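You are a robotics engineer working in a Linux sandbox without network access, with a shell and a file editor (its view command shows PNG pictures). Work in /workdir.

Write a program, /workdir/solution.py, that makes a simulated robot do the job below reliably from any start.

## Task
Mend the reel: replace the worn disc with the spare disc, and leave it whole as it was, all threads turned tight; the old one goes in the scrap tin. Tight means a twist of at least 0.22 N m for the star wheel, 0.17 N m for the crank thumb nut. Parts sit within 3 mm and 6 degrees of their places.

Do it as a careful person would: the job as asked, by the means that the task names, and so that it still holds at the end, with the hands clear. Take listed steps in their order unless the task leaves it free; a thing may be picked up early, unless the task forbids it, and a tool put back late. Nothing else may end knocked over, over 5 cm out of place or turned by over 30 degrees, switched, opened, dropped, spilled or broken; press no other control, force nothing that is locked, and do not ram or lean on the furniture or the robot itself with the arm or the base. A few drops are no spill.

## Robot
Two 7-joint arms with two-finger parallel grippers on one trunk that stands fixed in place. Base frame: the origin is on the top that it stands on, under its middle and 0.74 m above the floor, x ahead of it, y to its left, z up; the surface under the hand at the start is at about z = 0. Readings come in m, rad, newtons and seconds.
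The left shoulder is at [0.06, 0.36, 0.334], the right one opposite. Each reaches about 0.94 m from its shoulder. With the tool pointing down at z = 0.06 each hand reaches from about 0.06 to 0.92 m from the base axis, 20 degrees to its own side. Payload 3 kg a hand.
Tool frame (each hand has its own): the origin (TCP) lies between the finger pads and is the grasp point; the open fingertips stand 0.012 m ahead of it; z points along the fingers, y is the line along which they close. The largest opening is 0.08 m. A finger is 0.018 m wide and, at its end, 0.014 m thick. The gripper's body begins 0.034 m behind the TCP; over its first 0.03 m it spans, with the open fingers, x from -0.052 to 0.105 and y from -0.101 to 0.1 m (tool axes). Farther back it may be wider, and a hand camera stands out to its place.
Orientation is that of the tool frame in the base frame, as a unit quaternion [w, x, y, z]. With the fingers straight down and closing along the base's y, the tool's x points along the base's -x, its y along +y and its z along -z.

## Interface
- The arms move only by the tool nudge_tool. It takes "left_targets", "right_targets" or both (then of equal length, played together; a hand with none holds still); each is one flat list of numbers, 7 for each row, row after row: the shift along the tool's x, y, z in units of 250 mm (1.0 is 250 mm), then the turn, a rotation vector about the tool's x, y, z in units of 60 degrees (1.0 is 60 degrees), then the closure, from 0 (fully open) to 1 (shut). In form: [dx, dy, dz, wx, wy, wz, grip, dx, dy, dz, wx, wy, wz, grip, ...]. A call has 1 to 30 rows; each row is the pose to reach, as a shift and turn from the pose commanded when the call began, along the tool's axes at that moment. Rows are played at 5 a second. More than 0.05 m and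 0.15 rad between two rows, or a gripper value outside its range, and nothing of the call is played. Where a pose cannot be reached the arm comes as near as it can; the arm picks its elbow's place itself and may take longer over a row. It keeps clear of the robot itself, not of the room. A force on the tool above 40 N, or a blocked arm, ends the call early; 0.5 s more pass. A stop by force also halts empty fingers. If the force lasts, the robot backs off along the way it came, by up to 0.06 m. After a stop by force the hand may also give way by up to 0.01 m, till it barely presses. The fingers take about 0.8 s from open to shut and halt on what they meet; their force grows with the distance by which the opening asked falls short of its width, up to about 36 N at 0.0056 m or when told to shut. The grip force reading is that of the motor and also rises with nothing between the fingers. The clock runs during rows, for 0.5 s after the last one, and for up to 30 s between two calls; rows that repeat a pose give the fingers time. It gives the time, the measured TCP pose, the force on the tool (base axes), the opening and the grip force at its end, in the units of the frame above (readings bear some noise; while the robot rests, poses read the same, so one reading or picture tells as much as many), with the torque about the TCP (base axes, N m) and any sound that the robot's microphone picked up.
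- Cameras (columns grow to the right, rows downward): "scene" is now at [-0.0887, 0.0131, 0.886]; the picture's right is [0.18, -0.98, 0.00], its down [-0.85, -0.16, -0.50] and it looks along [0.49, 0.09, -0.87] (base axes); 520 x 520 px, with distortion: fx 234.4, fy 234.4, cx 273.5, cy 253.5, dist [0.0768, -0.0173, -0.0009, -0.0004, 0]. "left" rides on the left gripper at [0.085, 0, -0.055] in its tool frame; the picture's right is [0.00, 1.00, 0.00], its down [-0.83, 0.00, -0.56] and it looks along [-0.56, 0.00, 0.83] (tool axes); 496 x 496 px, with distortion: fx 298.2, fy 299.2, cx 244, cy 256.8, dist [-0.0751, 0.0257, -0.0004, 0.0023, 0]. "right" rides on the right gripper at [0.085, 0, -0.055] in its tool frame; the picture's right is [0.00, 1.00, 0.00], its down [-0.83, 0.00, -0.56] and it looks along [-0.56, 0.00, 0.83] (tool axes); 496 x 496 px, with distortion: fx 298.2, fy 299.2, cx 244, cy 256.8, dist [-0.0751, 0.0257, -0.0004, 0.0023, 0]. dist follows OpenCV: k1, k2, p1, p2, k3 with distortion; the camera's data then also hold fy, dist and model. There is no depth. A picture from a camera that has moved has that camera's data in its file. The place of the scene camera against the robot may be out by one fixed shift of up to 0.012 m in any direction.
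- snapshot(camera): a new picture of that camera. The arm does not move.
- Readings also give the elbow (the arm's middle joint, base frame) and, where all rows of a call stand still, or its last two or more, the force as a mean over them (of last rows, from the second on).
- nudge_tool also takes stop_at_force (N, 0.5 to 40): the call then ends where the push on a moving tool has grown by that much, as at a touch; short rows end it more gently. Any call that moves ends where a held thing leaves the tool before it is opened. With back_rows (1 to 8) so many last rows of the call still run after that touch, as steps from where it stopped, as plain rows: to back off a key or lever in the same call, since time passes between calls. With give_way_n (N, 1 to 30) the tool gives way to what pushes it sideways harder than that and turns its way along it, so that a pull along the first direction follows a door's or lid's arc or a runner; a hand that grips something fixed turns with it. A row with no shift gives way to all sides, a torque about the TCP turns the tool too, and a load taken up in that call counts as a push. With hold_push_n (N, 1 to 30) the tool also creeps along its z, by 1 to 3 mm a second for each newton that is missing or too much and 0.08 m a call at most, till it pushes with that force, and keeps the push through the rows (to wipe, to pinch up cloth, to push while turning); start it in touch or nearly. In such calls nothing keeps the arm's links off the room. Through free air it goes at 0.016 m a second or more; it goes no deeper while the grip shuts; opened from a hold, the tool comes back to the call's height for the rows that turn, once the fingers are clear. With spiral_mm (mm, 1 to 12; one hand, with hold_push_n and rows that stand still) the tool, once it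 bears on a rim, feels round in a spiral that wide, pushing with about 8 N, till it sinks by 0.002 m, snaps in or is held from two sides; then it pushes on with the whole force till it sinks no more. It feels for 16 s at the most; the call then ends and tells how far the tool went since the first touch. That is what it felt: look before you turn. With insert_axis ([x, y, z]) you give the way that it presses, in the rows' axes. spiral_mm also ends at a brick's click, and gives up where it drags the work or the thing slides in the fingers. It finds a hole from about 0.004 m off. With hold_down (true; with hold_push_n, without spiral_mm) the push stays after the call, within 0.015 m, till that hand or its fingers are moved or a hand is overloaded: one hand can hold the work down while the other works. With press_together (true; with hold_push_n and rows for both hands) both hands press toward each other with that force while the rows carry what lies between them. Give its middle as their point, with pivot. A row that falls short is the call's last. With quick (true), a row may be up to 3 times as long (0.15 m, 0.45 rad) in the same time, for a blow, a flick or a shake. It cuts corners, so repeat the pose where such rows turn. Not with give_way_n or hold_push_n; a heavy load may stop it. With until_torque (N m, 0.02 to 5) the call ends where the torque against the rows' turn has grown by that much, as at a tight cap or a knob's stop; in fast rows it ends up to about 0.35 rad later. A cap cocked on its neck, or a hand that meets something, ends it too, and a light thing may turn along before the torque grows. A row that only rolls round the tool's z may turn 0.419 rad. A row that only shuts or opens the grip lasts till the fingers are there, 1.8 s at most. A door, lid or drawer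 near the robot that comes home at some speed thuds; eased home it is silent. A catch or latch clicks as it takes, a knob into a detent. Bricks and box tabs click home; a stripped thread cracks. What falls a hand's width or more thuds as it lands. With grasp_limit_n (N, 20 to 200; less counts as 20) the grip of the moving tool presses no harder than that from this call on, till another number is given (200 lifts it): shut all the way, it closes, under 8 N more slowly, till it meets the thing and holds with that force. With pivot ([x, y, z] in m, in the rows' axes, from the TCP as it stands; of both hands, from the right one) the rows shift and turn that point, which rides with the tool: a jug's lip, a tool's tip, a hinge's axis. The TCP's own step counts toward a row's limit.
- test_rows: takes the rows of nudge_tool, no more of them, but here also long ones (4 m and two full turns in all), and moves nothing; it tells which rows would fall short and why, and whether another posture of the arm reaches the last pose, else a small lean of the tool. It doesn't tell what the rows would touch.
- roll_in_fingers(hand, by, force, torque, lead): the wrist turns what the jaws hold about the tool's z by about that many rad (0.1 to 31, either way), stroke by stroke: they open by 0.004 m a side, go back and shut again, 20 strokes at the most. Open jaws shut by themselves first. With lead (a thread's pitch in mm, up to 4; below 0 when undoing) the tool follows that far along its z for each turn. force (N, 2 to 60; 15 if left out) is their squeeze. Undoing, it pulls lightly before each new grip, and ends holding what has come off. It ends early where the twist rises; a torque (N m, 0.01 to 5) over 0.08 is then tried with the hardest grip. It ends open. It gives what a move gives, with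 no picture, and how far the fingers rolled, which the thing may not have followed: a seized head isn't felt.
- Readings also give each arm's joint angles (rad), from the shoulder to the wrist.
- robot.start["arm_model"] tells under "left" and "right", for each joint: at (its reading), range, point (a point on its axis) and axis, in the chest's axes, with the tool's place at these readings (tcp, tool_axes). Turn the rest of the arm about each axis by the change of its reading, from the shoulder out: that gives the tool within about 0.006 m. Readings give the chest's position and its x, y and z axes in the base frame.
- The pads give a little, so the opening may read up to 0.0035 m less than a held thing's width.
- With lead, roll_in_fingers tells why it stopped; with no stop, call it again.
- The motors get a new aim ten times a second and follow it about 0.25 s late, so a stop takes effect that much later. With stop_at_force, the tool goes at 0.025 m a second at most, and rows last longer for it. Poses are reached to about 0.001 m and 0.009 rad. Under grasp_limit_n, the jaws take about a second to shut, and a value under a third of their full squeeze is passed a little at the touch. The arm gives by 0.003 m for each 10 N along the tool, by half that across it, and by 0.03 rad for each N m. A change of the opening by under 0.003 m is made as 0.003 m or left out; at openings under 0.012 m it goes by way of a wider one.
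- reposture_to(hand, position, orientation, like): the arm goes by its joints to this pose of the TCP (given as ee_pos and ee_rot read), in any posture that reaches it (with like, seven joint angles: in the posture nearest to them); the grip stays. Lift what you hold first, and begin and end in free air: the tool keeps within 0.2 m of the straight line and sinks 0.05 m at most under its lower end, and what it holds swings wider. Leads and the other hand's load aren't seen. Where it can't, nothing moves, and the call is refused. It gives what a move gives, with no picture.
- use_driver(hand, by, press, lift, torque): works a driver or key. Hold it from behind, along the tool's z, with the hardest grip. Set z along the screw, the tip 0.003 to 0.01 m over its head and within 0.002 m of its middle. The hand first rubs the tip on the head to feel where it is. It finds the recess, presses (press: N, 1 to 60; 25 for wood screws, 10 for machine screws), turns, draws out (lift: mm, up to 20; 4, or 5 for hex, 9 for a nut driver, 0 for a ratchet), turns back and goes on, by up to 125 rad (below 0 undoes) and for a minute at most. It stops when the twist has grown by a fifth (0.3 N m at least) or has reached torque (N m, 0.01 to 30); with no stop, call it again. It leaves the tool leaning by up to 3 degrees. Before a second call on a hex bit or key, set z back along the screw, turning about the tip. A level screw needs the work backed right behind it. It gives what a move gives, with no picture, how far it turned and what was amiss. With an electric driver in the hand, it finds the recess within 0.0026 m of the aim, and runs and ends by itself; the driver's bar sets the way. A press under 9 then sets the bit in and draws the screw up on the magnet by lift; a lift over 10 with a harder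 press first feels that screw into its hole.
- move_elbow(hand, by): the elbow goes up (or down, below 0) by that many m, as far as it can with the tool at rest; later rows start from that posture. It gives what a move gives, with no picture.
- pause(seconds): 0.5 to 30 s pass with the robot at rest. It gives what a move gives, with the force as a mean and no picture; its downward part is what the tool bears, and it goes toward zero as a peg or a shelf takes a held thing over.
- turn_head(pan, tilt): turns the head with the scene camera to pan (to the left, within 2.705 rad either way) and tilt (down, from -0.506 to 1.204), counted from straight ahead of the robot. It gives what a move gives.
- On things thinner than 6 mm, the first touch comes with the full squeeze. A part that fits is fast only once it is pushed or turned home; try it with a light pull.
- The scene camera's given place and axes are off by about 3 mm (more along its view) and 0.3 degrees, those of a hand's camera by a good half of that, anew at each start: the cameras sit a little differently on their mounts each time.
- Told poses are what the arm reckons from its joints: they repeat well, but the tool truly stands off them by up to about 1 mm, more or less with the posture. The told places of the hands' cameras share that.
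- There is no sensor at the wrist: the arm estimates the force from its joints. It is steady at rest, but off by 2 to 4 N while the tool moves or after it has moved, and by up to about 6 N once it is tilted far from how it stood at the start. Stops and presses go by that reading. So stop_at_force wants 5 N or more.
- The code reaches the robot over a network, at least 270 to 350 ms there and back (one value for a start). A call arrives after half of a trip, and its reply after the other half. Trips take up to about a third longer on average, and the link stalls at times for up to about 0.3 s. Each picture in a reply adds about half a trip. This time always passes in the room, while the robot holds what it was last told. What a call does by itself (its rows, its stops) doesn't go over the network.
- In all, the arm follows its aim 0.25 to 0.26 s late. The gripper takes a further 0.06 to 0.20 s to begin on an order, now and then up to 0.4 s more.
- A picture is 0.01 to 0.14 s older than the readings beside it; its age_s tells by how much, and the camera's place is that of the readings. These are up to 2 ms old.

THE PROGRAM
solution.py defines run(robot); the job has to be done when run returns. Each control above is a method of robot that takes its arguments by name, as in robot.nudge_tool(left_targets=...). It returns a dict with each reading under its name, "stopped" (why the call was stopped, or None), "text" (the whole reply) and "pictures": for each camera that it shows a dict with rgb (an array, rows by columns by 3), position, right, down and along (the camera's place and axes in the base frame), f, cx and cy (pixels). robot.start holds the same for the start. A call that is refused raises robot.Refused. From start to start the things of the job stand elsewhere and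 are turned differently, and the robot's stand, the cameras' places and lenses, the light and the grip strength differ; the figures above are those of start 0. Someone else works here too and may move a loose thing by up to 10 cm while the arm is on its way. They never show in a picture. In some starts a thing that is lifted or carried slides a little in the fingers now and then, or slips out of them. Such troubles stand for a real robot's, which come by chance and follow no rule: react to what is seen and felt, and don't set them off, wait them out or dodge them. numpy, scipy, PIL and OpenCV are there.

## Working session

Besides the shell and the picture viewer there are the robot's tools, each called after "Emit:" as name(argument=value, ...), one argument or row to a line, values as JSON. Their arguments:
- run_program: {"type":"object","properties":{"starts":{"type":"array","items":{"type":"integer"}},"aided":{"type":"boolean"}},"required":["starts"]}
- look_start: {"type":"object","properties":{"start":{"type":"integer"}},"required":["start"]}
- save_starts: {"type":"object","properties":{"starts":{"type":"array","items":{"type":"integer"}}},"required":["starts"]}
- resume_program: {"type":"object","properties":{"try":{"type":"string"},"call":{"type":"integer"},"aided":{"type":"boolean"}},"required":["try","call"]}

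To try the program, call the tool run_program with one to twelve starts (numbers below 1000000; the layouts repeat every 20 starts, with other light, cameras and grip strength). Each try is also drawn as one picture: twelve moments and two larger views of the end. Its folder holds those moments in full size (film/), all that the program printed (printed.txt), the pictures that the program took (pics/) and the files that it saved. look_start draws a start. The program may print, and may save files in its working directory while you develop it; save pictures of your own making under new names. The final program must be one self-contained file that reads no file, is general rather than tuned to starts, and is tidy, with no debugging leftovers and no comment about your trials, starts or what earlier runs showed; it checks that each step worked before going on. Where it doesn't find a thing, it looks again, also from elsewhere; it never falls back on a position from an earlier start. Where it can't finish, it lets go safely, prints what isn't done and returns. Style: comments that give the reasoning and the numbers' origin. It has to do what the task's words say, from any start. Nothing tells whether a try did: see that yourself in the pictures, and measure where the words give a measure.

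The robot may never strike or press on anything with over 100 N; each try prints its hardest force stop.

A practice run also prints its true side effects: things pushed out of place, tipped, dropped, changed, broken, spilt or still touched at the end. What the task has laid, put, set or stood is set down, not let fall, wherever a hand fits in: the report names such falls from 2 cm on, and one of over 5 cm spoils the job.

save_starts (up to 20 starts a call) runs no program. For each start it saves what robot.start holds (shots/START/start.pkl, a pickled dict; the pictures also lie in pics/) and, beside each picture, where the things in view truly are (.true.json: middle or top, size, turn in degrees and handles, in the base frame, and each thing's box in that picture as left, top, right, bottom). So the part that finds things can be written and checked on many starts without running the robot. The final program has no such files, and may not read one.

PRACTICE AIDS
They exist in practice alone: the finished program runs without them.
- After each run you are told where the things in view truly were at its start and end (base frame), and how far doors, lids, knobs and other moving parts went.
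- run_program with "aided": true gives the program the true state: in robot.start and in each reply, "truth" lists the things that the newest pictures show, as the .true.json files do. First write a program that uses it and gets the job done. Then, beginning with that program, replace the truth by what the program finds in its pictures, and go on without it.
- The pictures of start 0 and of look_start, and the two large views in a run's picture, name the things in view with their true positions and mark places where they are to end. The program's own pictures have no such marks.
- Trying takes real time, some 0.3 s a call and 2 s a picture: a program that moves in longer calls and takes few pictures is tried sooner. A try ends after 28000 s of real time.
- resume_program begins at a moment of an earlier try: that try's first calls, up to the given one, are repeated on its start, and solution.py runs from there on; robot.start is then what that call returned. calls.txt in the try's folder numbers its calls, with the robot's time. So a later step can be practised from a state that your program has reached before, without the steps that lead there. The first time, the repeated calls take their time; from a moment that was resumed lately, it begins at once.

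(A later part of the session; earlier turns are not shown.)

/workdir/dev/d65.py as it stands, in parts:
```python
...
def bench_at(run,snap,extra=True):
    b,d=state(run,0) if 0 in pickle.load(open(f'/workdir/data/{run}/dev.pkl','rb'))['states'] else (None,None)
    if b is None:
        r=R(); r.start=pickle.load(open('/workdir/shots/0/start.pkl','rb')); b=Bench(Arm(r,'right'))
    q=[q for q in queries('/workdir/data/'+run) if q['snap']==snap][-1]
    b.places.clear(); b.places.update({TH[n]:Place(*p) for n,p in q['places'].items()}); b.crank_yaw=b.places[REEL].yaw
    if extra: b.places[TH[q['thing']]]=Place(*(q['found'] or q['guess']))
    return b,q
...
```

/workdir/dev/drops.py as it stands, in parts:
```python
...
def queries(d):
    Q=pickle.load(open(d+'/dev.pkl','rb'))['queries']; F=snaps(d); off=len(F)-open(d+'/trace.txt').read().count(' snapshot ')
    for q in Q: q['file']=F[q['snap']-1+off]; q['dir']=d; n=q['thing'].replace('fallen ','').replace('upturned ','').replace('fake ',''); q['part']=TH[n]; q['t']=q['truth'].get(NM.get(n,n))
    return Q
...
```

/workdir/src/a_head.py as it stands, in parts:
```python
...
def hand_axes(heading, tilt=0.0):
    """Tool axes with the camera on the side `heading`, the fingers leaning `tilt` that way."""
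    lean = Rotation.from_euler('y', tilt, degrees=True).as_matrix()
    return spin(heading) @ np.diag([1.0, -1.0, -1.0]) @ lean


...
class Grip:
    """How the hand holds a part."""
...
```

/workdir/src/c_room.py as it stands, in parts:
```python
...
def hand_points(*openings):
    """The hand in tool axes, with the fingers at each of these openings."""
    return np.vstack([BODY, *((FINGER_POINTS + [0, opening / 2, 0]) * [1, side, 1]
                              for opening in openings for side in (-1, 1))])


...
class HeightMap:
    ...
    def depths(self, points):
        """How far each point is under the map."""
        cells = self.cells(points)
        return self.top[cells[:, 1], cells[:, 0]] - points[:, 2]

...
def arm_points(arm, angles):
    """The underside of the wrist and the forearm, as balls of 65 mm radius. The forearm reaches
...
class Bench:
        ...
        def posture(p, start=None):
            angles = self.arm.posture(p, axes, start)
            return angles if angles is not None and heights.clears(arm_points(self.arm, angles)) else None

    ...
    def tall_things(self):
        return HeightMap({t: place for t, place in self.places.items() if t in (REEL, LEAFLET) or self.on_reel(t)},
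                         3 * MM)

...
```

```bash
cd /workdir; cat src/c_room.py; cat dev/d72.py dev/drops.py
```

```text
# ---------------------------------------------------------------------------------------------
# Keeping clear of things

def block(xs, ys, zs, step):
    """Points on the faces of a box given in mm."""
    grid = np.stack(np.meshgrid(*[np.linspace(a, b, int(np.ceil((b - a) / step)) + 1)
                                  for a, b in (xs, ys, zs)]), -1).reshape(-1, 3)
    return grid[((grid == grid.min(0)) | (grid == grid.max(0))).any(1)] * MM


# The gripper's body in tool axes, from its data sheet and from pictures of it: palm, motor
# housing, box, camera with its bracket, and wrist.
BODY = np.vstack([block((-21, 21), (-102, 102), (-64, -34), 10),
                  block((-33, 33), (-102, 102), (-105, -64), 14),
                  block((-53, -28), (-35, 35), (-86, -47), 10),
                  block((74, 114), (-24, 24), (-86, -49), 10),
                  block((30, 80), (-24, 24), (-90, -68), 12),
                  block((-46, 46), (-46, 46), (-200, -105), 16)])
# A finger, counted from its pad's face: it is 14 mm thick at the pad and stands 26 mm out higher up.
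FINGER_POINTS = MM * np.array([(x, y, z) for z in range(12, -37, -4) for x in (-9.5, -3, 3, 9.5)
                               for y in np.linspace(0, np.interp(-z, [4, 25], [14.5, 26]), 5)])


def hand_points(*openings):
    """The hand in tool axes, with the fingers at each of these openings."""
    return np.vstack([BODY, *((FINGER_POINTS + [0, opening / 2, 0]) * [1, side, 1]
                              for opening in openings for side in (-1, 1))])


def footprints(thing, place):
    return [(outline * MM @ spin(place.yaw)[:2, :2].T + place.at[:2], place.at[2] + top * MM)
            for outline, top in thing.solids]


class HeightMap:
    """The height of whatever stands on the bench, grown by a margin. The hand comes down from
    above, so a pose that is over the map has a clear way to it as well."""
    CELL, CORNER, SIZE = 2 * MM, np.array([-0.3, -0.8]), 800
    # The robot's post and the feet of its two arms, with the left arm's shoulder.
    ROBOT = [(circle(0, 0, 0.06), 1.0), (circle(0.06, 0.36, 0.14), 0.45), (circle(0.06, -0.36, 0.12), 0.2)]

    def __init__(self, places, margin):
        self.top = np.full((self.SIZE, self.SIZE), -4 * MM, np.float32)   # fingers may touch the bench
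        solids = self.ROBOT + [s for thing, place in places.items() for s in footprints(thing, place)]
        for outline, top in sorted(solids, key=lambda solid: solid[1]):
            cv2.fillPoly(self.top, [self.cells(outline)], float(top + margin / 2))
        across = 2 * round(margin / self.CELL) + 1
        self.top = cv2.dilate(self.top, cv2.getStructuringElement(cv2.MORPH_ELLIPSE, (across, across)))

    def cells(self, points):
        return np.clip(np.rint((points[..., :2] - self.CORNER) / self.CELL), 0, self.SIZE - 1).astype(np.int32)

    def depths(self, points):
        """How far each point is under the map."""
        cells = self.cells(points)
        return self.top[cells[:, 1], cells[:, 0]] - points[:, 2]

    def clears(self, points):
        return self.depths(points).max() < 0

    @cached_property
    def distances(self):
        return cv2.distanceTransform((self.top < 0).astype(np.uint8), cv2.DIST_L2, 5) * self.CELL

    def room(self, spots):
        """Distance from each spot to the nearest thing."""
        cells = self.cells(spots)
        return self.distances[cells[..., 1], cells[..., 0]]

    def crowding(self, starts, ends, radius):
        """The lengths of straight ways for a part, counted up to sevenfold where it passes near things."""
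        near = np.maximum(0, 1 - self.room(np.linspace(starts, ends, 40)) / (radius + 0.04))
        return np.linalg.norm((ends - starts)[:, :2], axis=1) * (1 + 6 * near.mean(0))


def grid(xs, ys, step, z=0.0):
    return np.array([(x, y, z) for x in np.arange(*xs, step) for y in np.arange(*ys, step)])


def arm_points(arm, angles):
    """The underside of the wrist and the forearm, as balls of 65 mm radius. The forearm reaches
    the wrist from one side, 70 mm along the sixth joint's axis."""
    _, _, joints, hinges = arm.forward(angles)
    forearm = joints[4] + np.array([(0, 0.07), (-0.06, 0.06), (-0.12, 0.05), (-0.18, 0.03)]) @ hinges[4:6]
    balls = np.vstack([forearm, np.linspace(joints[4], joints[6], 4)])
    shell = np.vstack([np.c_[circle(0, 0, r, 12), np.full(12, -np.sqrt(0.065 ** 2 - r ** 2))]
                       for r in (0.0, 0.035, 0.055, 0.065)])
    return (balls[:, None] + shell).reshape(-1, 3)


@dataclass
class Approach:
    """A hand pose, the point above it from where the hand comes down, and the joint angles there."""
    p: np.ndarray
    axes: np.ndarray
    above: np.ndarray
    angles: np.ndarray
    ease: float     # rad to the nearest joint limit, less if the hand cannot start from high up


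def easiest(ways):
    return sorted(filter(None, ways), key=lambda way: -way.ease)


class Bench:
    """What stands where, and where that leaves room for the hand."""

    def __init__(self, arm):
        self.arm, self.places = arm, {}
        self.crank_yaw = None   # as it was found, and is to be left
        self.troubled = []      # approaches that came to nothing

    def on_reel(self, part):
        """Whether a part is on the shaft."""
        place = self.places.get(part)
        return bool(place and place.at[2] > 0.09 and np.linalg.norm((place.at - self.places[REEL].at)[:2]) < 0.005)

    def in_tin(self, part):
        place, tin = self.places.get(part), self.places.get(TIN)
        return bool(place and tin and (np.abs((place.at - tin.at) @ spin(tin.yaw)) < [0.045, 0.035, 0.01]).all())

    def heights(self, margin, but=None):
        return HeightMap({t: place for t, place in self.places.items() if t is not but}, margin)

    def approach(self, heights, at, heading, grip):
        """The pose that holds a part at this point, if the hand can come down to it."""
        def posture(p, start=None):
            angles = self.arm.posture(p, axes, start)
            return angles if angles is not None and heights.clears(arm_points(self.arm, angles)) else None

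        axes = hand_axes(heading, grip.tilt)
        p = at - axes @ grip.anchor
        low = posture(p) if heights.clears(p + hand_points(grip.opening, grip.width) @ axes.T) else None
        if low is None:
            return None
        # Near its own foot the arm cannot lift the hand far without throwing the elbow back.
        for z in (HOVER, 0.28, 0.22, 0.16):
            above = np.r_[p[:2], max(p[2], z)]
            high = posture(above, low)
            if high is not None:
                # With the upper arm wound past a quarter turn the elbow hangs, so that is a limit too.
                play = min(np.abs(np.array([low, high])[:, :, None] - self.arm.limits).min(), 1.7 - abs(high[2]))
                return Approach(p, axes, above, high, play - (HOVER - z))
        return None

    def clear_swing(self, start, end):
        """Whether the hand, with 15 mm more for a load, passes over everything between two postures.
        These may themselves be within the margin, if the way from them leaves it at once or steadily."""
        heights, hand, inside = self.heights(0.02), hand_points(0.08), []
        for angles in np.linspace(start, end, 25):
            p, axes = self.arm.forward(angles)[:2]
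            points = np.vstack([p + hand @ axes.T - 0.015 * UP, arm_points(self.arm, angles)])
            inside.append((heights.depths(points) > 0).sum())
        if all(inside):
            return False
        ends = [counts[:counts.index(0)] for counts in (inside, inside[::-1])]
        return sum(map(sum, ends)) == sum(inside) and all(len(end) < 4 or max(end) == end[0] for end in ends)

    def road(self, corners, load, heights):
        """Poses that take the hand and a load (points in tool axes) through these corners, each an
        (x, y, heading, tilt), no higher than the things on the way demand. None if the arm cannot."""
        arm, stations = self.arm, corners[:1]
        for start, end in zip(corners, corners[1:]):
            shift, turn = np.linalg.norm((end - start).reshape(2, 2), axis=1)
            stations += list(np.linspace(start, end, int(np.ceil(max(shift / 0.02, turn / 8))) + 1)[1:])
        level_poses = [(np.array([x, y, 0]), hand_axes(heading, tilt)) for x, y, heading, tilt in stations]
        hand = np.vstack([hand_points(arm.read('opening')), load])
        # 45 mm is over any loose thing, wherever it may have been moved.
        needed = np.array([max(heights.depths(cloud).max() + 6 * MM, 0.045 - cloud[:, 2].min())
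                           for cloud in (p + hand @ axes.T for p, axes in level_poses)])
        needed[0] = max(needed[0], arm.p[2])
        poses, angles = [], np.array(arm.read('joint angles'))
        for row, (p, axes) in enumerate(level_poses):
            # The arm cuts corners, so each height is kept a row longer; then 40 mm a row.
            p = p + UP * (needed - 0.04 * np.maximum(0, np.abs(np.arange(len(needed)) - row) - 1)).max()
            angles = arm.posture(p, axes, angles)
            if angles is None or not heights.clears(arm_points(arm, angles)):
                return None
            poses.append((p, axes, arm.closure))
        return poses

    def low_road(self, way, load, radius):
        """A road to above a pose, with one bend to keep the load over open bench. The hand turns
        before, along or after it, wherever it can do that lowest."""
        arm, bare, heights = self.arm, self.heights(0), self.heights(0.016)
        bends = self.surface(radius)
        bend = bends[np.argmin(bare.crowding(arm.p, bends, radius) + bare.crowding(bends, way.p, radius))]
        first, last = ([arm.winding(p, axes), tilt_of(axes)] for p, axes in ((arm.p, arm.axes), (way.p, way.axes)))
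        for points in ([arm.p, arm.p, bend, way.p, way.p], [arm.p, arm.p, way.p, way.p]):
            roads = [self.road([np.r_[p[:2], first if i < turned else last] for i, p in enumerate(points)],
                               load, heights) for turned in range(1, len(points))]
            if any(roads):
                return min(filter(None, roads), key=lambda poses: sum(p[2] ** 2 for p, _, _ in poses))
        return None

    def fitting(self, part):
        """The grip for the reel. The crank is held with the camera on the knob's side, where it sees its
        direction best, unless the wrist then lacks the 40 degrees either way that the nut needs."""
        if part is CRANK and abs(wrap(self.crank_yaw - self.arm.easy_heading(self.places[REEL].at))) > 115:
            return part.grip.varied(0, 180)
        return part.grip

    def at_reel(self, part, grip, headings):
        """Ways to hold a part at its seat. The grips are laid out to fit the reel and its stack."""
        heights = HeightMap({t: place for t, place in self.places.items() if t is LEAFLET}, 0.02)
        at = self.places[REEL].at + part.seat * UP
        return easiest(self.approach(heights, at, heading, grip) for heading in headings)

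    def on_bench(self, part, grip):
        """Ways to take a part from the bench, first those that leave a wide berth."""
        place = self.places[part]
        headings = place.yaw - grip.twist + np.arange(0, 360, part.period or 10)
        for margin, ease in ((0.016, 0.4), (0.005, 0.0)):
            heights = self.heights(margin, but=part)
            ways = easiest(self.approach(heights, place.at, heading, grip) for heading in headings)
            yield from (way for way in ways if way.ease > ease)

    def surface(self, radius):
        """Spots where a part is surely on the bench. The robot stands square on it, so it reaches as
        far to the sides as the robot's two feet, and as far ahead as anything stands on it."""
        ahead = max(outline[:, 0].max() for thing, place in self.places.items()
                    for outline, _ in footprints(thing, place))
        return grid((0.18, min(ahead, 0.8) - radius), (-0.36, 0.29), 0.02)

    def spots(self, heights, radius):
        """Free spots, the best first: close to other things so as to save room, but away from the
        arm's foot, and from the tin and the spare disc, round which the leaning hand needs some 0.17 m."""
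        spots = self.surface(radius)
        room = heights.room(spots)
        cost = room + 0.3 * np.linalg.norm(spots - self.places[REEL].at, axis=1) + 0.2 * spots[:, 1]
        for thing in (TIN, SPARE):
            if thing in self.places and not self.on_reel(thing):
                cost += 4 * np.maximum(0, 0.17 - np.linalg.norm(spots - self.places[thing].at, axis=1))
        cost += 4 * np.maximum(0, 0.27 - np.linalg.norm((spots - self.arm.joints[0])[:, :2], axis=1))
        for way in self.troubled[-2:]:      # something may have been moved there
            cost += np.linalg.norm((spots - way.p)[:, :2], axis=1) < 0.1
        return [spots[i] for i in np.argsort(cost) if room[i] > radius + 0.02]

    def parkings(self, part, grip, retake):
        """Ways to stand a part on the bench so that the grip `retake` can get it again."""
        for margin, ease in ((0.016, 0.45), (0.007, 0.2)):
            heights = self.heights(margin)

            def ways(spot, headings, grip):
                return [way for way in easiest(self.approach(heights, spot, heading, grip) for heading in headings)
                        if way.ease > ease]

            spots = self.spots(heights, part.radius)
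            if part.upright:    # it may roll, and the hand has to come from both sides
                spots.sort(key=lambda spot: np.linalg.norm(spot - MID_REACH) - 3 * min(heights.room(spot), 0.1))
            for spot in spots:
                again = ways(spot, range(0, 360, 20), retake)
                headings = [heading_of(way.axes) + retake.twist - grip.twist for way in again]
                if again and not part.period and retake.tilt != grip.tilt:
                    headings = range(0, 360, 20)
                yield from ways(spot, headings, grip)[:1]

    def tall_things(self):
        return HeightMap({t: place for t, place in self.places.items() if t in (REEL, LEAFLET) or self.on_reel(t)},
                         3 * MM)

    def way_out(self, part):
        """Up to 60 mm of the shortest free way for a part to the tin's middle if it is in there, or else
        to where it has 40 mm of room all round and the palm's half width to anything tall."""
        at, bare, tall = self.places[part].at, self.heights(0, but=part), self.tall_things()
        spots = [spot for spot in self.spots(bare, part.radius + 0.02)
                 if tall.room(spot) > 0.1 and np.linalg.norm(spot - at) > 0.03]
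        spots = np.array([self.places[TIN].at] if self.in_tin(part) else spots or [MID_REACH])
        shift = (spots[bare.crowding(at, spots, 0).argmin()] - at) * [1, 1, 0]
        return shift * min(1, 0.06 / (np.linalg.norm(shift) + 1e-9))

    def touches(self, at, shift):
        """Ways to put the shut fingertips on whatever lies at a point, 16 mm high or so, and shift it."""
        tall = self.tall_things()
        for tilt in ANY_LEAN:
            tips = Grip((0, 0, 0.028), 0, 0, tilt)
            yield from easiest(self.approach(tall, at + shift, heading, tips) and self.approach(tall, at, heading, tips)
                               for heading in range(0, 360, 10))

    def into_tin(self, grip):
        """Ways to lay a disc in the tin. The rim may keep a leaning hand a little above the
        floor; the jaws then open by only 4 mm a side, or they would wedge the tin."""
        tin, heights, grip = self.places[TIN], self.heights(4 * MM), replace(grip, opening=TIN_OPENING)
        for gap, ease in ((0, 0.4), (4, 0.4), (8, 0.4), (0, 0), (4, 0), (8, 0), (12, 0)):
            ways = easiest(self.approach(heights, tin.at + spin(heading) @ [ahead, 0, TIN_FLOOR + gap * MM],
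                                         heading, grip)
                           for heading in tin.yaw + np.arange(0, 360, 10) for ahead in (0, 10 * MM))
            yield from (way for way in ways if way.ease > ease)

    def slants(self, at):
        """Ways to have a point in the middle of the picture, 0.19 m off, with the fingers upright."""
        heights, bare = self.heights(0.016), self.heights(0)
        camera = Grip((0, 0, 0), 0.08, 0.08).shifted(CAMERA - PADS + 0.19 * np.array([-0.56, 0, 0.83]))
        ways = easiest(self.approach(heights, at, heading, camera) for heading in ANY_HEADING)
        return sorted(ways, key=lambda way: not bare.clears(np.linspace(at, way.p + way.axes @ CAMERA, 12)[1:]))

    def overlooks(self, at, height):
        """Ways to have the camera look straight down on a point from that height, as it does at a lean
        of 34. If there are none, it draws back toward a high point in the middle of the arm's reach."""
        heights, camera = self.heights(0.03), Grip((0, 0, 0), 0.08, 0.08, 34).shifted(CAMERA - PADS)
        for eye in np.linspace(np.r_[at[:2], height], MID_REACH + max(height, 0.5) * UP, 7):
            ways = easiest(self.approach(heights, eye, heading, camera) for heading in ANY_HEADING)
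            if ways:
                return ways
        return []
from d65 import *
from itertools import islice
for run,snap in (('050_start167',34),('050_start168',45),('050_start170',60),('050_start170',119),('050_start172',14),('050_start174',87),('049_start176',85)):
    Q=[q for q in queries('/workdir/data/'+run) if q['snap']<=snap and q['kind']=='any' and q['found']]; b,q=bench_at(run,Q[-1]['snap']); part=TH[q['thing']]; at=b.places[part].at; s=b.way_out(part)
    print(run,part.name,at,s,{t.name:p.at for t,p in b.places.items() if t in (LEAFLET,REEL)})
    for k in (0,0.3,1): print('   ',k,[(round(heading_of(w.axes)),round(tilt_of(w.axes)),round(float(w.ease),1),float(w.above[2])) for w in islice(b.touches(at,s*k),6)])
from st import *
import os
NM={'thumb nut':'crank thumb nut','crank':'reel crank','sleeve':'spacer sleeve','cover':'drag cover'}
def snaps(d): return sorted(glob.glob(d+'/pics/*_right.png'),key=lambda f:int(os.path.basename(f).split('_')[0]))
def queries(d):
    Q=pickle.load(open(d+'/dev.pkl','rb'))['queries']; F=snaps(d); off=len(F)-open(d+'/trace.txt').read().count(' snapshot ')
    for q in Q: q['file']=F[q['snap']-1+off]; q['dir']=d; n=q['thing'].replace('fallen ','').replace('upturned ','').replace('fake ',''); q['part']=TH[n]; q['t']=q['truth'].get(NM.get(n,n))
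    return Q
def blanked(q):
    v=view_of(q,q['shift']); P={TH[n]:Place(*p) for n,p in q['places'].items()}
    return v.without(b for o,p in P.items() if o not in (q['part'],TIN) for b in bodies_of(o,p)),P
if __name__=='__main__':
    ims=[]
    for d in sorted(glob.glob('/workdir/data/036_*')):
        for q in queries(d):
            if q['kind']=='drop' and q['t']:
                v=view_of(q,q['shift']); c=np.array(q['t']['centre']); t=q['t'].get('tilt')
                if 0.26<v.eye[2]-c[2]<0.36 or v.eye[2]<0.33 and v.eye[2]>0.28:
                    if t in (0,90,94): continue
                    x,y=v.project(c); M=np.array([[1.5,0,105-1.5*x],[0,1.5,105-1.5*y]]); im=cv2.warpAffine(v.rgb[...,::-1].copy(),M,(210,210),flags=cv2.INTER_CUBIC); cv2.putText(im,f"{d[-2:]} {q['thing']} {t}",(2,12),0,0.42,(0,255,255),1); ims.append(im)
    mont(ims,'/workdir/pics/m.png',6)
```

```bash
cd /workdir/dev; sed -i "s/n=q\['thing'\].replace('fallen ','')/n=q['thing'].replace('bore of the upturned nut','thumb nut').replace('fallen ','')/" drops.py; cat d65.py st.py | head -70; timeout 550 python d72.py 2>&1 | tail -50
```

```text
from drops import *
def bench_at(run,snap,extra=True):
    b,d=state(run,0) if 0 in pickle.load(open(f'/workdir/data/{run}/dev.pkl','rb'))['states'] else (None,None)
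    if b is None:
        r=R(); r.start=pickle.load(open('/workdir/shots/0/start.pkl','rb')); b=Bench(Arm(r,'right'))
    q=[q for q in queries('/workdir/data/'+run) if q['snap']==snap][-1]
    b.places.clear(); b.places.update({TH[n]:Place(*p) for n,p in q['places'].items()}); b.crank_yaw=b.places[REEL].yaw
    if extra: b.places[TH[q['thing']]]=Place(*(q['found'] or q['guess']))
    return b,q
if __name__=='__main__':
  for run,snap in (('048_start148',14),('048_start152',14),('048_start150',14),('048_start140',14)):
    b,q=bench_at(run,snap); part=q['part']; print(run,b.places[part],{t.name:p.at for t,p in b.places.items() if t in (TIN,SPARE,LEAFLET,REEL)})
    print([(round(heading_of(w.axes)),round(w.ease,2)) for w in b.on_bench(part,part.grip)])
    hm=b.heights(0.005,but=part)
    for h in range(0,360,30):
        axes=hand_axes(h); p=b.places[part].at-axes@part.grip.anchor; pts=p+hand_points(part.grip.opening)@axes.T; d=hm.depths(pts); a=b.arm.posture(p,axes)
        print(h,round(d.max(),3),pts[d.argmax()],a is not None and round(hm.depths(arm_points(b.arm,a)).max(),3))
from vlib import *
import pickle,glob
np.set_printoptions(suppress=True,precision=3,linewidth=200)
TH.update({f.name:f for f in (*FALLEN,NUT_BORE)})
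class R: pass
def state(run,step):
    d=pickle.load(open(glob.glob(f'/workdir/data/{run}')[0]+'/dev.pkl','rb')); s=d['states'][step]
    r=R(); r.start=dict(pickle.load(open('/workdir/shots/0/start.pkl','rb')),arm_model=s['arm_model'])
    arm=Arm(r,'right'); b=Bench(arm); b.crank_yaw=s['crank']; arm.p,arm.axes=np.array(s['p']),np.array(s['axes'])
    b.places.update({TH[n]:Place(np.array(a),y) for n,(a,y) in s['places'].items()})
    return b,d
050_start167 upturned thumb nut [ 0.453 -0.007  0.   ] [-0.025 -0.055  0.   ] {'leaflet': array([0.62 , 0.008, 0.   ]), 'reel': array([0.352, 0.1  , 0.   ])}
    0 [(70, 30, 0.0, 0.16)]
    0.3 [(70, 30, 0.0, 0.16)]
    1 []
050_start168 fallen crank [0.307 0.084 0.   ] [ 0.01  -0.059  0.   ] {'leaflet': array([0.557, 0.064, 0.   ]), 'reel': array([0.302, 0.15 , 0.   ])}
    0 []
    0.3 []
    1 []
050_start170 crank [0.448 0.002 0.   ] [ 0.03  -0.052  0.   ] {'leaflet': array([0.619, 0.171, 0.   ]), 'reel': array([0.352, 0.1  , 0.   ])}
    0 [(150, 15, 0.9, 0.34)]
    0.3 []
    1 []
050_start170 fallen sleeve [0.411 0.013 0.   ] [-0.059 -0.009  0.   ] {'leaflet': array([0.619, 0.171, 0.   ]), 'reel': array([0.352, 0.1  , 0.   ])}
    0 [(90, 15, -0.0, 0.16), (130, 30, 0.8, 0.34), (80, 30, 0.0, 0.16), (-50, -25, 0.8, 0.34), (-60, -25, 0.8, 0.34), (-70, -25, 0.7, 0.34)]
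    0.3 [(80, 30, 0.0, 0.16), (-60, -25, 0.8, 0.34), (-70, -25, 0.7, 0.34), (-80, -25, 0.7, 0.34), (270, -25, 0.6, 0.34), (260, -25, 0.4, 0.34)]
    1 [(-70, -25, 0.7, 0.34), (-80, -25, 0.7, 0.34), (270, -25, 0.6, 0.34), (260, -25, 0.4, 0.34), (250, -25, 0.1, 0.16)]
050_start172 thumb nut [0.259 0.21  0.   ] [-0.046 -0.039  0.   ] {'leaflet': array([0.621, 0.324, 0.   ]), 'reel': array([0.352, 0.2  , 0.   ])}
    0 []
    0.3 []
    1 []
050_start174 sleeve [ 0.557 -0.053  0.   ] [ 0.012 -0.059  0.   ] {'leaflet': array([0.546, 0.27 , 0.   ]), 'reel': array([0.55 , 0.002, 0.   ])}
    0 []
    0.3 []
    1 []
049_start176 upturned star wheel [0.412 0.045 0.   ] [-0.037 -0.047  0.   ] {'leaflet': array([0.519, 0.269, 0.   ]), 'reel': array([0.303, 0.149, 0.   ])}
    0 [(80, 30, 0.1, 0.16), (70, 30, 0.0, 0.22), (260, -25, 0.4, 0.34), (250, -25, 0.3, 0.34)]
    0.3 [(80, 30, 0.1, 0.16), (260, -25, 0.4, 0.34), (250, -25, 0.3, 0.34)]
    1 [(260, -25, 0.4, 0.34), (250, -25, 0.3, 0.34)]
```

```bash
cd /workdir; cat src/d_see.py
```

```text
# ---------------------------------------------------------------------------------------------
# Seeing. Steel mirrors whatever is round it and the light changes, so things are found by their
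# outlines. Each is drawn as a few convex bodies, given by their corners.

def level(outline, z):
    return np.c_[outline, np.full(len(outline), z)] * MM


def mark(outline, z):
    """A line on a face; it is drawn a hair above it, so that the face does not hide it."""
    return [level(outline, z + 0.2)]


def prism(outline, bottom, top):
    return [np.vstack([level(outline, bottom), level(outline, top)]), level(outline, top + 0.1)]


def ring(radius, x=0, y=0):
    return circle(x, y, radius, 36)


def turned(profile, x=0, y=0):
    """A body from the lathe, by its (radius, height) pairs."""
    return [np.vstack([level(ring(radius, x, y), z) for radius, z in profile])]


def rounded(x, y, radius):
    return cv2.convexHull(np.vstack([circle(a, b, radius) for a, b in
                                     box(radius - x, x - radius, radius - y, y - radius)]).astype(np.float32))[:, 0]


def mirrored(half):
    return np.array(half + [(x, -y) for x, y in half[::-1] if y], float)


TIN_WALLS = replace(TIN, name='walls of the tin')
NUT_BORE = replace(NUT, name='bore of the upturned nut')
NUT_SHAPE = turned([(11.5, 0), (13, 11.5), (11.5, 14), (7, 16)])
STAR_ARMS = [body @ spin(a).T for a in range(0, 360, 72)
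             for body in prism(mirrored([(8, 5), (26, 3), (27, 1.5)]), 0, 9)]
STAR_HUB = prism(ring(11.5), 0, 11) + mark(ring(5.3), 11)
SHAPES = {
    NUT: NUT_SHAPE,
    NUT_BORE: mark(ring(2.7), 16.1),
    CRANK: prism(mirrored([(-41, 0), (-34, 9), (-6, 11), (9, 11), (61, 7), (65, 0)]), 0, 8.7)
    + mark(box(-3.5, 3.5, -3.5, 3.5), 8.7)
    + turned([(9.7, 9), (9.7, 18.5), (6, 23)], -31) + mark(ring(6, -31), 23)
    + turned([(8.5, 9), (10.5, 26), (9.3, 36), (6.5, 39)], 52.8),
    STAR: STAR_ARMS + STAR_HUB,
    SLEEVE: prism(ring(8.5), 0, 16) + mark(ring(5.3), 16),
    COVER: prism(ring(27.5), 0, 25.5) + prism(ring(12.5), 25.5, 36.5) + mark(ring(5.3), 36.5),
    PLATE: prism(ring(22.8), 0, 7.3) + prism(ring(10.3), 7.3, 16) + mark(ring(5.3), 16),
    WORN: prism(ring(22.8), 0, 8.8) + mark(ring(5.5), 8.8),
    SPARE: prism(ring(22.6), 0, 9.2) + mark(ring(5.5), 9.2),
    TIN: mark(rounded(54, 44, 10), 27),
    TIN_WALLS: [body for outline, top in TIN.solids for body in prism(outline, 0, top)],
    REEL: mark(box(-74, 74, -44, 116), 12) + prism(box(-42, 42, 75, 97), 12, 81)
    + prism(ring(51, 0, 16), 20, 89) + [body + NUT.seat * UP for body in NUT_SHAPE],
    LEAFLET: [np.vstack([level(box(-210, 210, -96.5, 96.5), 0), level(box(-210, 210, 56, 58), 265)])],
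}


def fallen(how, part, shape, grip, release, period):
    """A part that has fallen over, as a thing of its own."""
    corners = np.vstack(shape) / MM
    solid = cv2.convexHull(corners[:, :2].astype(np.float32))[:, 0], corners[:, 2].max()
    thing = Thing(f'{how} {part.name}', [solid], grip=grip, period=period, upright=part, release=release)
    SHAPES[thing] = shape
    return thing


def on_side(part, point, width, side=1, period=360):
    """The origin is under this point on the axis of a round stretch, `width` across, and x points to
    the part's top. From one lean to the other the hand brings it to 20 degrees off upright."""
    axes = np.array([[0, side, 0], [0, 0, side], [1, 0, 0]])
    shape = [(body - point) @ axes + width / 2 * UP for body in SHAPES[part] if np.ptp(body[:, 2])]
    grip = Grip((0, 0, max(width / 2, LEANING_PADS)), width, width + 0.015, LEAN, 180)
    return fallen('fallen', part, shape, grip, grip.varied(BACK_LEAN), period)


def upturned(part, shape, at, width, tilt=85, height=0.055):
    """A flat part needs 110 degrees for the same, which brings the hand nearly level, 55 mm up. A
    tall one would roll away from there, so it is first laid on its side, with less lean and lower."""
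    grip = Grip(at, width, width + 0.015, BACK_LEAN)
    return fallen('upturned', part, shape, grip, replace(grip, at=height * UP, tilt=tilt), part.period)


# The poses other than upright in which parts come to rest. The crank has two sides and is taken by
# its knob, the star by two of its tips.
FALLEN_SLEEVE = on_side(SLEEVE, 0.008 * UP, 0.017, period=180)
ON_SIDE = [FALLEN_SLEEVE, on_side(NUT, 0.008 * UP, 0.025), on_side(COVER, 0.013 * UP, 0.055),
           *(on_side(CRANK, np.array([0.0528, 0, 0.026]), 0.021, side) for side in (1, -1))]
UPTURNED = {thing.upright: thing for thing in (
    upturned(STAR, [arm + 2 * MM * UP for arm in STAR_ARMS] + STAR_HUB, (0.008, 0, 0.013), 0.052),
    upturned(PLATE, prism(ring(22.8), 8.7, 16) + mark(ring(5.3), 16), (0, 0, 0.013), 0.045),
    upturned(COVER, prism(ring(27.5), 11, 36.5) + mark(ring(24.5), 36.5), (0, 0, 0.024), 0.055, 60, 0.029),
    upturned(NUT, [0.016 * UP - NUT_SHAPE[0], *mark(ring(11.5), 16), *SHAPES[NUT_BORE]],
             (0, 0, 0.013), 0.024, LEAN, 0.015))}
FALLEN = [*ON_SIDE, *UPTURNED.values()]
# The sleeve is as long as it is thick; only the gleam along it tells which way it lies.
SHAPES[FALLEN_SLEEVE] += [level(np.array([(-6, y), (6, y)]), 17.2) for y in (-2.5, 2.5)]
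# Some things are full of lines, but only their outlines part grey or brass from wood. This is the
# weight that edges in colour get for them against edges in brightness.
BY_COLOUR = {TIN: 1.0, LEAFLET: 0.5, FALLEN_SLEEVE: 0.7}
# A finger in tool axes, counted from its pad's face: the pad, and the shank that leans outward.
FINGER = [prism(box(-9, 9, 0, 14), -6, 12)[0],
          np.vstack([level(box(-9, 9, 5, 15), -6), level(box(-10, 10, 16, 29), -34)])]
# The four edges of the black pad that the camera sees against something brighter, end to end.
PAD_EDGES = MM * np.array([[(6.67, -0.16, 10.89), (7.75, 9.69, 10.17)], [(7.75, 9.69, 10.17), (8.09, 9.46, -5.32)],
                           [(8.59, 8.07, -5.80), (-8.70, 8.08, -5.75)], [(-8.70, 8.08, -5.75), (-9.19, 0.25, -5.32)]])
# The round things have like outlines, so in a search their colour must fit as well: bounds on how
# much brighter, and how much redder, each is than the wood round it (in logarithms).
COLOURS = {SPARE: ((-0.04, 9), (-0.1, 9)), WORN: ((-9, -0.02), (-0.5, 9)), PLATE: ((-0.35, 9), (-9, -0.15)),
           COVER: ((-9, 9), (-9, -0.4)), NUT: ((-9, 9), (-0.6, -0.05)), SLEEVE: ((-9, 9), (0.05, 9)),
           TIN: ((-9, 9), (-9, -0.25))}
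FOUND = 0.25    # an outline scores 0.3 to 0.7 on its thing, and under 0.22 on grain and shadows


def bodies_of(thing, place):
    turn = spin(place.yaw).T
    return [body @ turn + place.at for body in SHAPES[thing]]


def on_both_fingers(points, p, axes, opening):
    return [p + (points + [0, opening / 2, 0]) * [1, side, 1] @ axes.T for side in (-1, 1)]


def doubled_across(ways):
    """What edge_field holds on edges that run these ways."""
    x, y = ways.T
    return np.c_[y * y - x * x, -2 * x * y].astype(np.float32)


def edge_field(tone, faint):
    """Each edge as its direction doubled, so that dark on bright and bright on dark are alike, and
    scaled to 1 on its crest, so that all count the same if they change by over `faint` a pixel."""
    dx, dy = (np.atleast_3d(cv2.Sobel(tone, cv2.CV_32F, *order)) / 8 for order in ((1, 0), (0, 1)))
    xx, yy, xy = (dx * dx).mean(2), (dy * dy).mean(2), (dx * dy).mean(2)
    return np.dstack([xx - yy, 2 * xy]) / (cv2.dilate(xx + yy, np.ones((5, 5))) + faint ** 2)[..., None]


class View:
    """A picture without its distortion, and the edges in it."""

    def __init__(self, picture, shift=0.0):
        self.eye = np.array(picture['position']) + shift
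        self.axes = np.c_[picture['right'], picture['down'], picture['along']]
        self.focus = np.array([picture['f'], picture['fy']])
        self.middle = np.array([picture['cx'], picture['cy']])
        lens = np.r_[np.c_[np.diag(self.focus), self.middle], [[0, 0, 1]]], np.array(picture['dist'], float)
        self.rgb = cv2.undistort(picture['rgb'], *lens)
        self.open = cv2.erode(cv2.undistort(np.ones(self.rgb.shape[:2], np.uint8), *lens), np.ones((5, 5)),
                              borderValue=0)
        # In logarithms, light and colour cast only add a constant.
        self.tone = np.log(cv2.GaussianBlur(self.rgb.astype(np.float32), (0, 0), 0.9) + 15)
        self.warmth = cv2.GaussianBlur(self.tone[..., 0] - self.tone[..., 2], (0, 0), 0.8)
        self.edges = edge_field(self.tone, 0.025)
        self.warmth_edges = edge_field(self.warmth, 0.03)

    def project(self, points):
        local = (points - self.eye) @ self.axes
        return (local[..., :2] / np.maximum(local[..., 2:], 0.01) * self.focus + self.middle).astype(np.float32)

    def pixel_size(self, point):
        return np.linalg.norm(point - self.eye) / self.focus[0]

    def mask(self, bodies):
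        mask = np.zeros_like(self.open)
        for body in bodies:
            if ((body - self.eye) @ self.axes[:, 2]).min() > 0.01:
                cv2.fillConvexPoly(mask, cv2.convexHull(np.rint(self.project(body)).astype(np.int32)), 1)
        return mask

    def without(self, bodies):
        """The same picture with these bodies blanked out."""
        view = copy(self)
        view.open = self.open * (1 - cv2.dilate(self.mask(bodies), np.ones((5, 5))))
        return view

    def colour(self, bodies):
        """How much brighter and redder the bodies are than their surroundings."""
        inside = self.mask(bodies)
        around = cv2.dilate(inside, np.ones((31, 31))) - cv2.dilate(inside, np.ones((9, 9)))
        return [np.median(image[inside * self.open > 0]) - np.median(image[around * self.open > 0])
                for image in (self.tone.mean(2), self.warmth)]

    def outline(self, bodies, spacing=3.0):
        """Points along the outlines, and their doubled directions in the picture. Seen from above,
        a body hides whatever is within it and not higher."""
        hulls, points, ways, owners = [], [], [], []
        for owner, body in enumerate(bodies):
            pixels = self.project(body)
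            order = cv2.convexHull(pixels, returnPoints=False).ravel()
            order = np.r_[order, order[0]]
            sides = np.diff(pixels[order], axis=0)
            lengths = np.linalg.norm(sides, axis=1) + 1e-6
            hulls.append((pixels[order[:-1]], sides / lengths[:, None], body[:, 2].max()))
            run = np.r_[0, np.cumsum(lengths)]
            stops = np.arange(spacing / 2, run[-1], spacing)
            side = np.searchsorted(run, stops) - 1
            # Equal steps in the picture are equal steps in inverse depth.
            depth = (body[order] - self.eye) @ self.axes[:, 2]
            share = (stops - run[side]) / lengths[side]
            share = share * depth[side] / (share * depth[side] + (1 - share) * depth[side + 1])
            points.append(body[order[side]] + share[:, None] * np.diff(body[order], axis=0)[side])
            ways.append(hulls[-1][1][side])
            owners += [owner] * len(stops)
        points, ways, owners = np.vstack(points), np.vstack(ways), np.array(owners)
        pixels, shown = self.project(points), np.ones(len(points), bool)
        for owner, (corners, sides, top) in enumerate(hulls):
            inward = sides @ [[0, 1], [-1, 0]]
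            inside = (pixels @ inward.T - (corners * inward).sum(1)).min(1) > -0.7
            shown &= ~(inside & (points[:, 2] < top + 1e-5) & (owners != owner))
        return points[shown], doubled_across(ways[shown])

    def field(self, thing, blur):
        """The edges to match a thing against, and as a third layer what is in sight."""
        share = BY_COLOUR.get(thing, 0.0)
        edges = (share * self.warmth_edges + (1 - share) * self.edges) * self.open[..., None]
        field = np.dstack([edges, self.open])
        return cv2.GaussianBlur(field, (0, 0), blur) if blur else field


def sample(image, pixels):
    return cv2.remap(image, pixels, None, cv2.INTER_LINEAR)


def steps(reach, step):
    return np.linspace(-reach, reach, 2 * int(np.ceil(reach / step)) + 1)


def radius_of(thing):
    return np.linalg.norm(np.vstack(SHAPES[thing])[:, :2], axis=1).max()


def agreement(field, pixels, doubled, needed):
    """For each row of pixels, how well the edges there run the right way, from -1 to 1. A scrap of
    an outline fits anywhere, so the score falls off if less than the share `needed` is in sight."""
    found = sample(field, pixels)
    return (found[..., :2] * doubled).sum((1, 2)) / np.maximum(found[..., 2].sum(1), needed * len(doubled))


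def best_match(view, field, thing, guess, reach, turn, step, needed):
    """Try a grid of places, `step` apart; the best, with its score."""
    shifts = np.array([(x, y, 0) for x in steps(reach, step) for y in steps(reach, step)])
    best = -1.0, guess
    for yaw in guess.yaw + steps(min(turn, thing.period / 2), np.degrees(1.5 * step / radius_of(thing))):
        points, doubled = view.outline(bodies_of(thing, Place(guess.at, yaw)))
        scores = agreement(field, view.project(points + shifts[:, None]), doubled, needed)
        if scores.max() > best[0]:
            best = float(scores.max()), Place(guess.at + shifts[scores.argmax()], yaw)
    return best


def match(view, thing, guess, reach, turn, needed=0.35):
    """From coarse to fine, each pass within a step and a half of the one before."""
    for blur in (2.0, 1.0, 0.0):
        step = max(blur, 0.3) * view.pixel_size(guess.at)
        score, guess = best_match(view, view.field(thing, blur), thing, guess, reach, turn, step, needed)
        reach, turn = 1.5 * step, np.degrees(2 * step / radius_of(thing))
    return score, guess


def find(view, thing, guess, reach, turn, least=FOUND):
    """The thing's place within `reach` and `turn` of a guess, or None."""
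    score, place = match(view, thing, guess, reach, turn)
    return place if score > least else None


def candidates(view, thing, spots, reach):
    """Search for the whole outline round each of these spots; the best few, as (score, place)."""
    field = view.field(thing, 2.0)
    rough = [best_match(view, field, thing, Place(spot), reach, 180, 2 * view.pixel_size(spot), 0.9)
             for spot in spots]
    fine = [match(view, thing, place, 3 * view.pixel_size(place.at), 6, 0.9)
            for _, place in sorted(rough, key=itemgetter(0), reverse=True)[:5]]
    return sorted(fine, key=itemgetter(0), reverse=True)


def tinted_spots(view, thing):
    """Where the reel or the sleeve may be: under the three patches that are most like the one's blue
    side plate or the other's brass, in colour, width and height."""
    tint, cells, height = {REEL: (-1, 12, 0.089), SLEEVE: (1, 3, 0.012)}[thing]
    spots = grid((0.14, 0.9375), (-0.45, 0.46), 0.005, height).reshape(160, -1, 3)
    pixels = view.project(spots)
    likeness = tint * (sample(view.warmth, pixels) - np.median(view.warmth)) * sample(view.open, pixels)
    likeness = cv2.blur(likeness, (cells, cells))
    for _ in range(3):
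        best = spots.reshape(-1, 3)[likeness.argmax()]
        yield best * [1, 1, 0]
        likeness[np.linalg.norm(spots - best, axis=2) < 0.01 * cells] = -1


def likeliest(view, thing, spots, reach, least):
    """The best fit of a thing round these spots, standing or fallen, as (pose, place); or None."""
    fits = [(score, pose, place) for pose in (thing, *(lying for lying in FALLEN if lying.upright is thing))
            for score, place in candidates(view, pose, spots, reach) if score > least]
    for _, pose, place in sorted(fits, key=itemgetter(0), reverse=True):
        if all(low < value < high for (low, high), value in
               zip(COLOURS.get(thing, ()), view.colour(bodies_of(pose, place)))):
            return pose, place
    return None


def find_anywhere(view, thing):
    """The likeliest place of a thing on the part of the bench that is in the picture, or None."""
    if thing in (REEL, SLEEVE):
        spots, reach = list(tinted_spots(view, thing)), min(thing.radius, 0.04)
    elif thing is LEAFLET:
        spots, reach = grid((0.25, 0.9), (-0.4, 0.45), 0.2), 0.1
    else:   # up to 37 degrees from straight down, where little is hidden
        spots, reach = grid((0.12, 0.97), (-0.42, 0.45), 0.06), 0.03
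        spots = spots[np.linalg.norm((spots - view.eye)[:, :2], axis=1) < 0.75 * view.eye[2]]
    # Somewhere in a whole picture a plain outline scores up to 0.37 by chance, an intricate one 0.2.
    # The sleeve's is faint from afar, but little else has its colour.
    least = {REEL: 0.28, CRANK: 0.28, STAR: 0.28, SLEEVE: 0.22}.get(thing, 0.38)
    fit = likeliest(view, thing, spots, reach, least)
    return fit and fit[1]


def camera_shift(view, p, axes, opening):
    """How the camera sits off its told place, in tool axes, judged by where it sees the pads. It
    may be 5 mm off, and this tells it to 0.3 mm. None if the pads do not stand out."""
    along = np.linspace(0.12, 0.88, 10)[:, None, None]
    edges = np.hstack(on_both_fingers(PAD_EDGES[:, 0] * (1 - along) + PAD_EDGES[:, 1] * along, p, axes, opening))
    ways = view.project(edges[-1]) - view.project(edges[0])
    doubled = np.tile(doubled_across(ways / np.linalg.norm(ways, axis=1)[:, None]), (len(along), 1))
    shift = np.zeros(3)
    for reach, step, blur in ((7, 0.6, 2.0), (1.2, 0.2, 1.0), (0.5, 0.1, 0.0)):
        shifts = shift + np.stack(np.meshgrid(*[steps(reach, step) * MM] * 3), -1).reshape(-1, 3)
        pixels = view.project(edges.reshape(-1, 3) - (shifts @ axes.T)[:, None])
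        scores = agreement(view.field(None, blur), pixels, doubled, 1.0)
        shift = shifts[scores.argmax()]
    return shift if scores.max() > 0.45 else None
```

```bash
cd /workdir/dev; cat > d73.py <<'E'
from d65 import *
for run,snap in (('050_start172',14),('050_start174',87),('050_start168',45)):
    Q=[q for q in queries('/workdir/data/'+run) if q['snap']<=snap and q['kind']=='any' and q['found']]; b,q=bench_at(run,Q[-1]['snap']); part=TH[q['thing']]; at=b.places[part].at
    print(run,{t.name:(p.at,round(p.yaw)) for t,p in b.places.items()})
    hm=b.tall_things()
    for tilt in (0,30,-25):
      for h in range(0,360,30):
        g=Grip((0,0,0.028),0,0,tilt); axes=hand_axes(h,tilt); p=at-axes@g.anchor; pts=p+hand_points(0)@axes.T; d=hm.depths(pts); a=b.arm.posture(p,axes)
        print(tilt,h,round(d.max(),3),pts[d.argmax()],a is not None and round(hm.depths(arm_points(b.arm,a)).max(),3))
E
timeout 500 python d73.py 2>&1 | head -80
```

```text
050_start172 {'leaflet': (array([0.621, 0.324, 0.   ]), -97), 'reel': (array([0.352, 0.2  , 0.   ]), -90), 'crank': (array([0.353, 0.201, 0.161]), -90), 'star wheel': (array([0.353, 0.201, 0.149]), -90), 'sleeve': (array([0.353, 0.201, 0.133]), -90), 'cover': (array([0.353, 0.201, 0.097]), -90), 'pressure plate': (array([0.353, 0.201, 0.105]), -90), 'worn disc': (array([0.353, 0.201, 0.096]), -90), 'scrap tin': (array([ 0.248, -0.133,  0.   ]), -29), 'spare disc': (array([ 0.415, -0.001,  0.   ]), 0), 'thumb nut': (array([0.259, 0.21 , 0.   ]), 0)}
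0 0 0.105 [0.343 0.234 0.08 ] 0.03
0 30 0.356 [0.179 0.282 0.095] 0.03
0 60 0.386 [0.181 0.279 0.065] 0.03
0 90 0.12 [0.341 0.189 0.065] 0.03
0 120 0.371 [0.186 0.288 0.08 ] False
0 150 0.371 [0.153 0.255 0.08 ] 0.03
0 180 0.012 [0.312 0.195 0.078] 0.03
0 210 0.356 [0.179 0.282 0.095] 0.03
0 240 0.386 [0.181 0.279 0.065] 0.03
0 270 0.12 [0.361 0.231 0.065] 0.03
0 300 0.12 [0.358 0.243 0.065] 0.03
0 330 0.12 [0.36  0.157 0.08 ] 0.03
30 0 0.382 [0.197 0.312 0.07 ] -0.056
30 30 0.402 [0.176 0.28  0.05 ] -0.056
30 60 0.138 [0.34  0.146 0.062] 0.722
30 90 0.136 [0.341 0.173 0.05 ] -0.027
30 120 0.136 [0.34  0.215 0.05 ] 0.103
30 150 0.141 [0.338 0.205 0.045] 0.123
30 180 0.124 [0.339 0.175 0.062] 0.123
30 210 0.151 [0.342 0.14  0.05 ] 0.123
30 240 0.402 [0.189 0.293 0.05 ] 0.228
30 270 0.385 [0.157 0.257 0.067] 0.261
30 300 0.339 [0.168 0.275 0.112] 0.334
30 330 0.339 [0.186 0.287 0.112] 0.369
-25 0 0.15 [0.366 0.234 0.035] 0.119
-25 30 0.15 [0.364 0.243 0.035] 0.099
-25 60 0.399 [0.188 0.291 0.053] 0.227
-25 90 0.381 [0.157 0.253 0.071] 0.256
-25 120 0.425 [0.175 0.307 0.027] False
-25 150 0.425 [0.138 0.252 0.027] False
-25 180 0.416 [0.13  0.234 0.035] 0.627
-25 210 0.399 [0.178 0.281 0.053] -0.06
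-25 240 0.141 [0.337 0.142 0.06 ] -0.06
-25 270 0.133 [0.361 0.175 0.053] -0.031
-25 300 0.133 [0.364 0.231 0.053] 0.075
-25 330 0.174 [0.365 0.143 0.027] 0.099
050_start174 {'leaflet': (array([0.546, 0.27 , 0.   ]), -8), 'reel': (array([0.55 , 0.002, 0.   ]), 0), 'cover': (array([0.549, 0.002, 0.097]), 0), 'pressure plate': (array([0.549, 0.002, 0.105]), 0), 'worn disc': (array([0.549, 0.002, 0.096]), 0), 'scrap tin': (array([ 0.882, -0.131,  0.   ]), -3), 'spare disc': (array([0.746, 0.01 , 0.   ]), 0), 'thumb nut': (array([ 0.499, -0.1  ,  0.   ]), 240), 'crank': (array([ 0.499, -0.221,  0.   ]), 200), 'star wheel': (array([ 0.439, -0.16 ,  0.   ]), 150), 'sleeve': (array([ 0.557, -0.053,  0.   ]), 0)}
0 0 0.112 [0.545 0.01  0.065] 0.081
0 30 0.112 [ 0.542 -0.     0.065] 0.081
0 60 0.078 [ 0.557 -0.006  0.099] 0.081
0 90 0.078 [ 0.545 -0.003  0.099] 0.081
0 120 0.078 [ 0.543 -0.004  0.099] 0.081
0 150 0.083 [ 0.561 -0.028  0.051] 0.081
0 180 0.112 [0.553 0.    0.065] 0.081
0 210 0.112 [ 0.554 -0.005  0.065] 0.081
0 240 0.099 [ 0.558 -0.002  0.078] 0.081
0 270 0.099 [0.552 0.    0.078] 0.081
0 300 0.099 [0.553 0.005 0.078] 0.081
0 330 0.099 [ 0.543 -0.005  0.078] 0.081
30 0 0.115 [0.543 0.    0.062] 0.052
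30 30 0.069 [ 0.556 -0.037  0.022] 0.017
30 60 0.066 [ 0.554 -0.037  0.025] -0.027
30 90 0.062 [ 0.543 -0.006  0.115] -0.056
30 120 0.066 [ 0.56  -0.037  0.025] -0.056
30 150 0.069 [ 0.559 -0.037  0.022] 0.017
30 180 0.107 [0.558 0.    0.071] 0.052
30 210 0.124 [0.556 0.008 0.054] 0.095
30 240 0.128 [ 0.546 -0.004  0.05 ] 0.115
30 270 0.129 [0.552 0.011 0.049] 0.125
30 300 0.124 [0.551 0.008 0.053] 0.082
30 330 0.128 [0.552 0.012 0.05 ] 0.095
-25 0 0.107 [0.554 0.01  0.07 ] 0.048
-25 30 0.121 [0.554 0.007 0.056] 0.091
-25 60 0.125 [ 0.545 -0.006  0.053] 0.111
-25 90 0.103 [0.551 0.005 0.075] False
-25 120 0.107 [ 0.548 -0.008  0.071] 0.078
-25 150 0.125 [ 0.544 -0.006  0.053] 0.068
-25 180 0.114 [0.546 0.    0.063] 0.068
-25 210 0.071 [ 0.52  -0.013  0.063] 0.048
-25 240 0.067 [ 0.554 -0.037  0.024] 0.013
-25 270 0.039 [ 0.562 -0.026  0.096] -0.031
-25 300 0.067 [ 0.561 -0.037  0.024] -0.031
-25 330 0.067 [ 0.552 -0.037  0.024] 0.013
050_start168 {'leaflet': (array([0.557, 0.064, 0.   ]), -88), 'reel': (array([0.302, 0.15 , 0.   ]), -89), 'star wheel': (array([0.302, 0.151, 0.149]), -90), 'sleeve': (array([0.302, 0.151, 0.133]), -90), 'cover': (array([0.302, 0.151, 0.097]), -90), 'pressure plate': (array([0.302, 0.151, 0.105]), -90), 'worn disc': (array([0.302, 0.151, 0.096]), -90), 'scrap tin': (array([ 0.308, -0.026,  0.   ]), -62), 'spare disc': (array([ 0.304, -0.159,  0.   ]), 0), 'thumb nut': (array([ 0.48 , -0.241,  0.   ]), -80), 'fallen crank': (array([0.307, 0.084, 0.   ]), 103)}
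0 0 0.112 [0.294 0.157 0.065] 0.085
0 30 0.112 [0.293 0.149 0.065] 0.085
0 60 0.082 [0.323 0.16  0.08 ] 0.085
0 90 0.097 [0.302 0.158 0.08 ] 0.085
0 120 0.082 [0.274 0.15  0.08 ] 0.085
```

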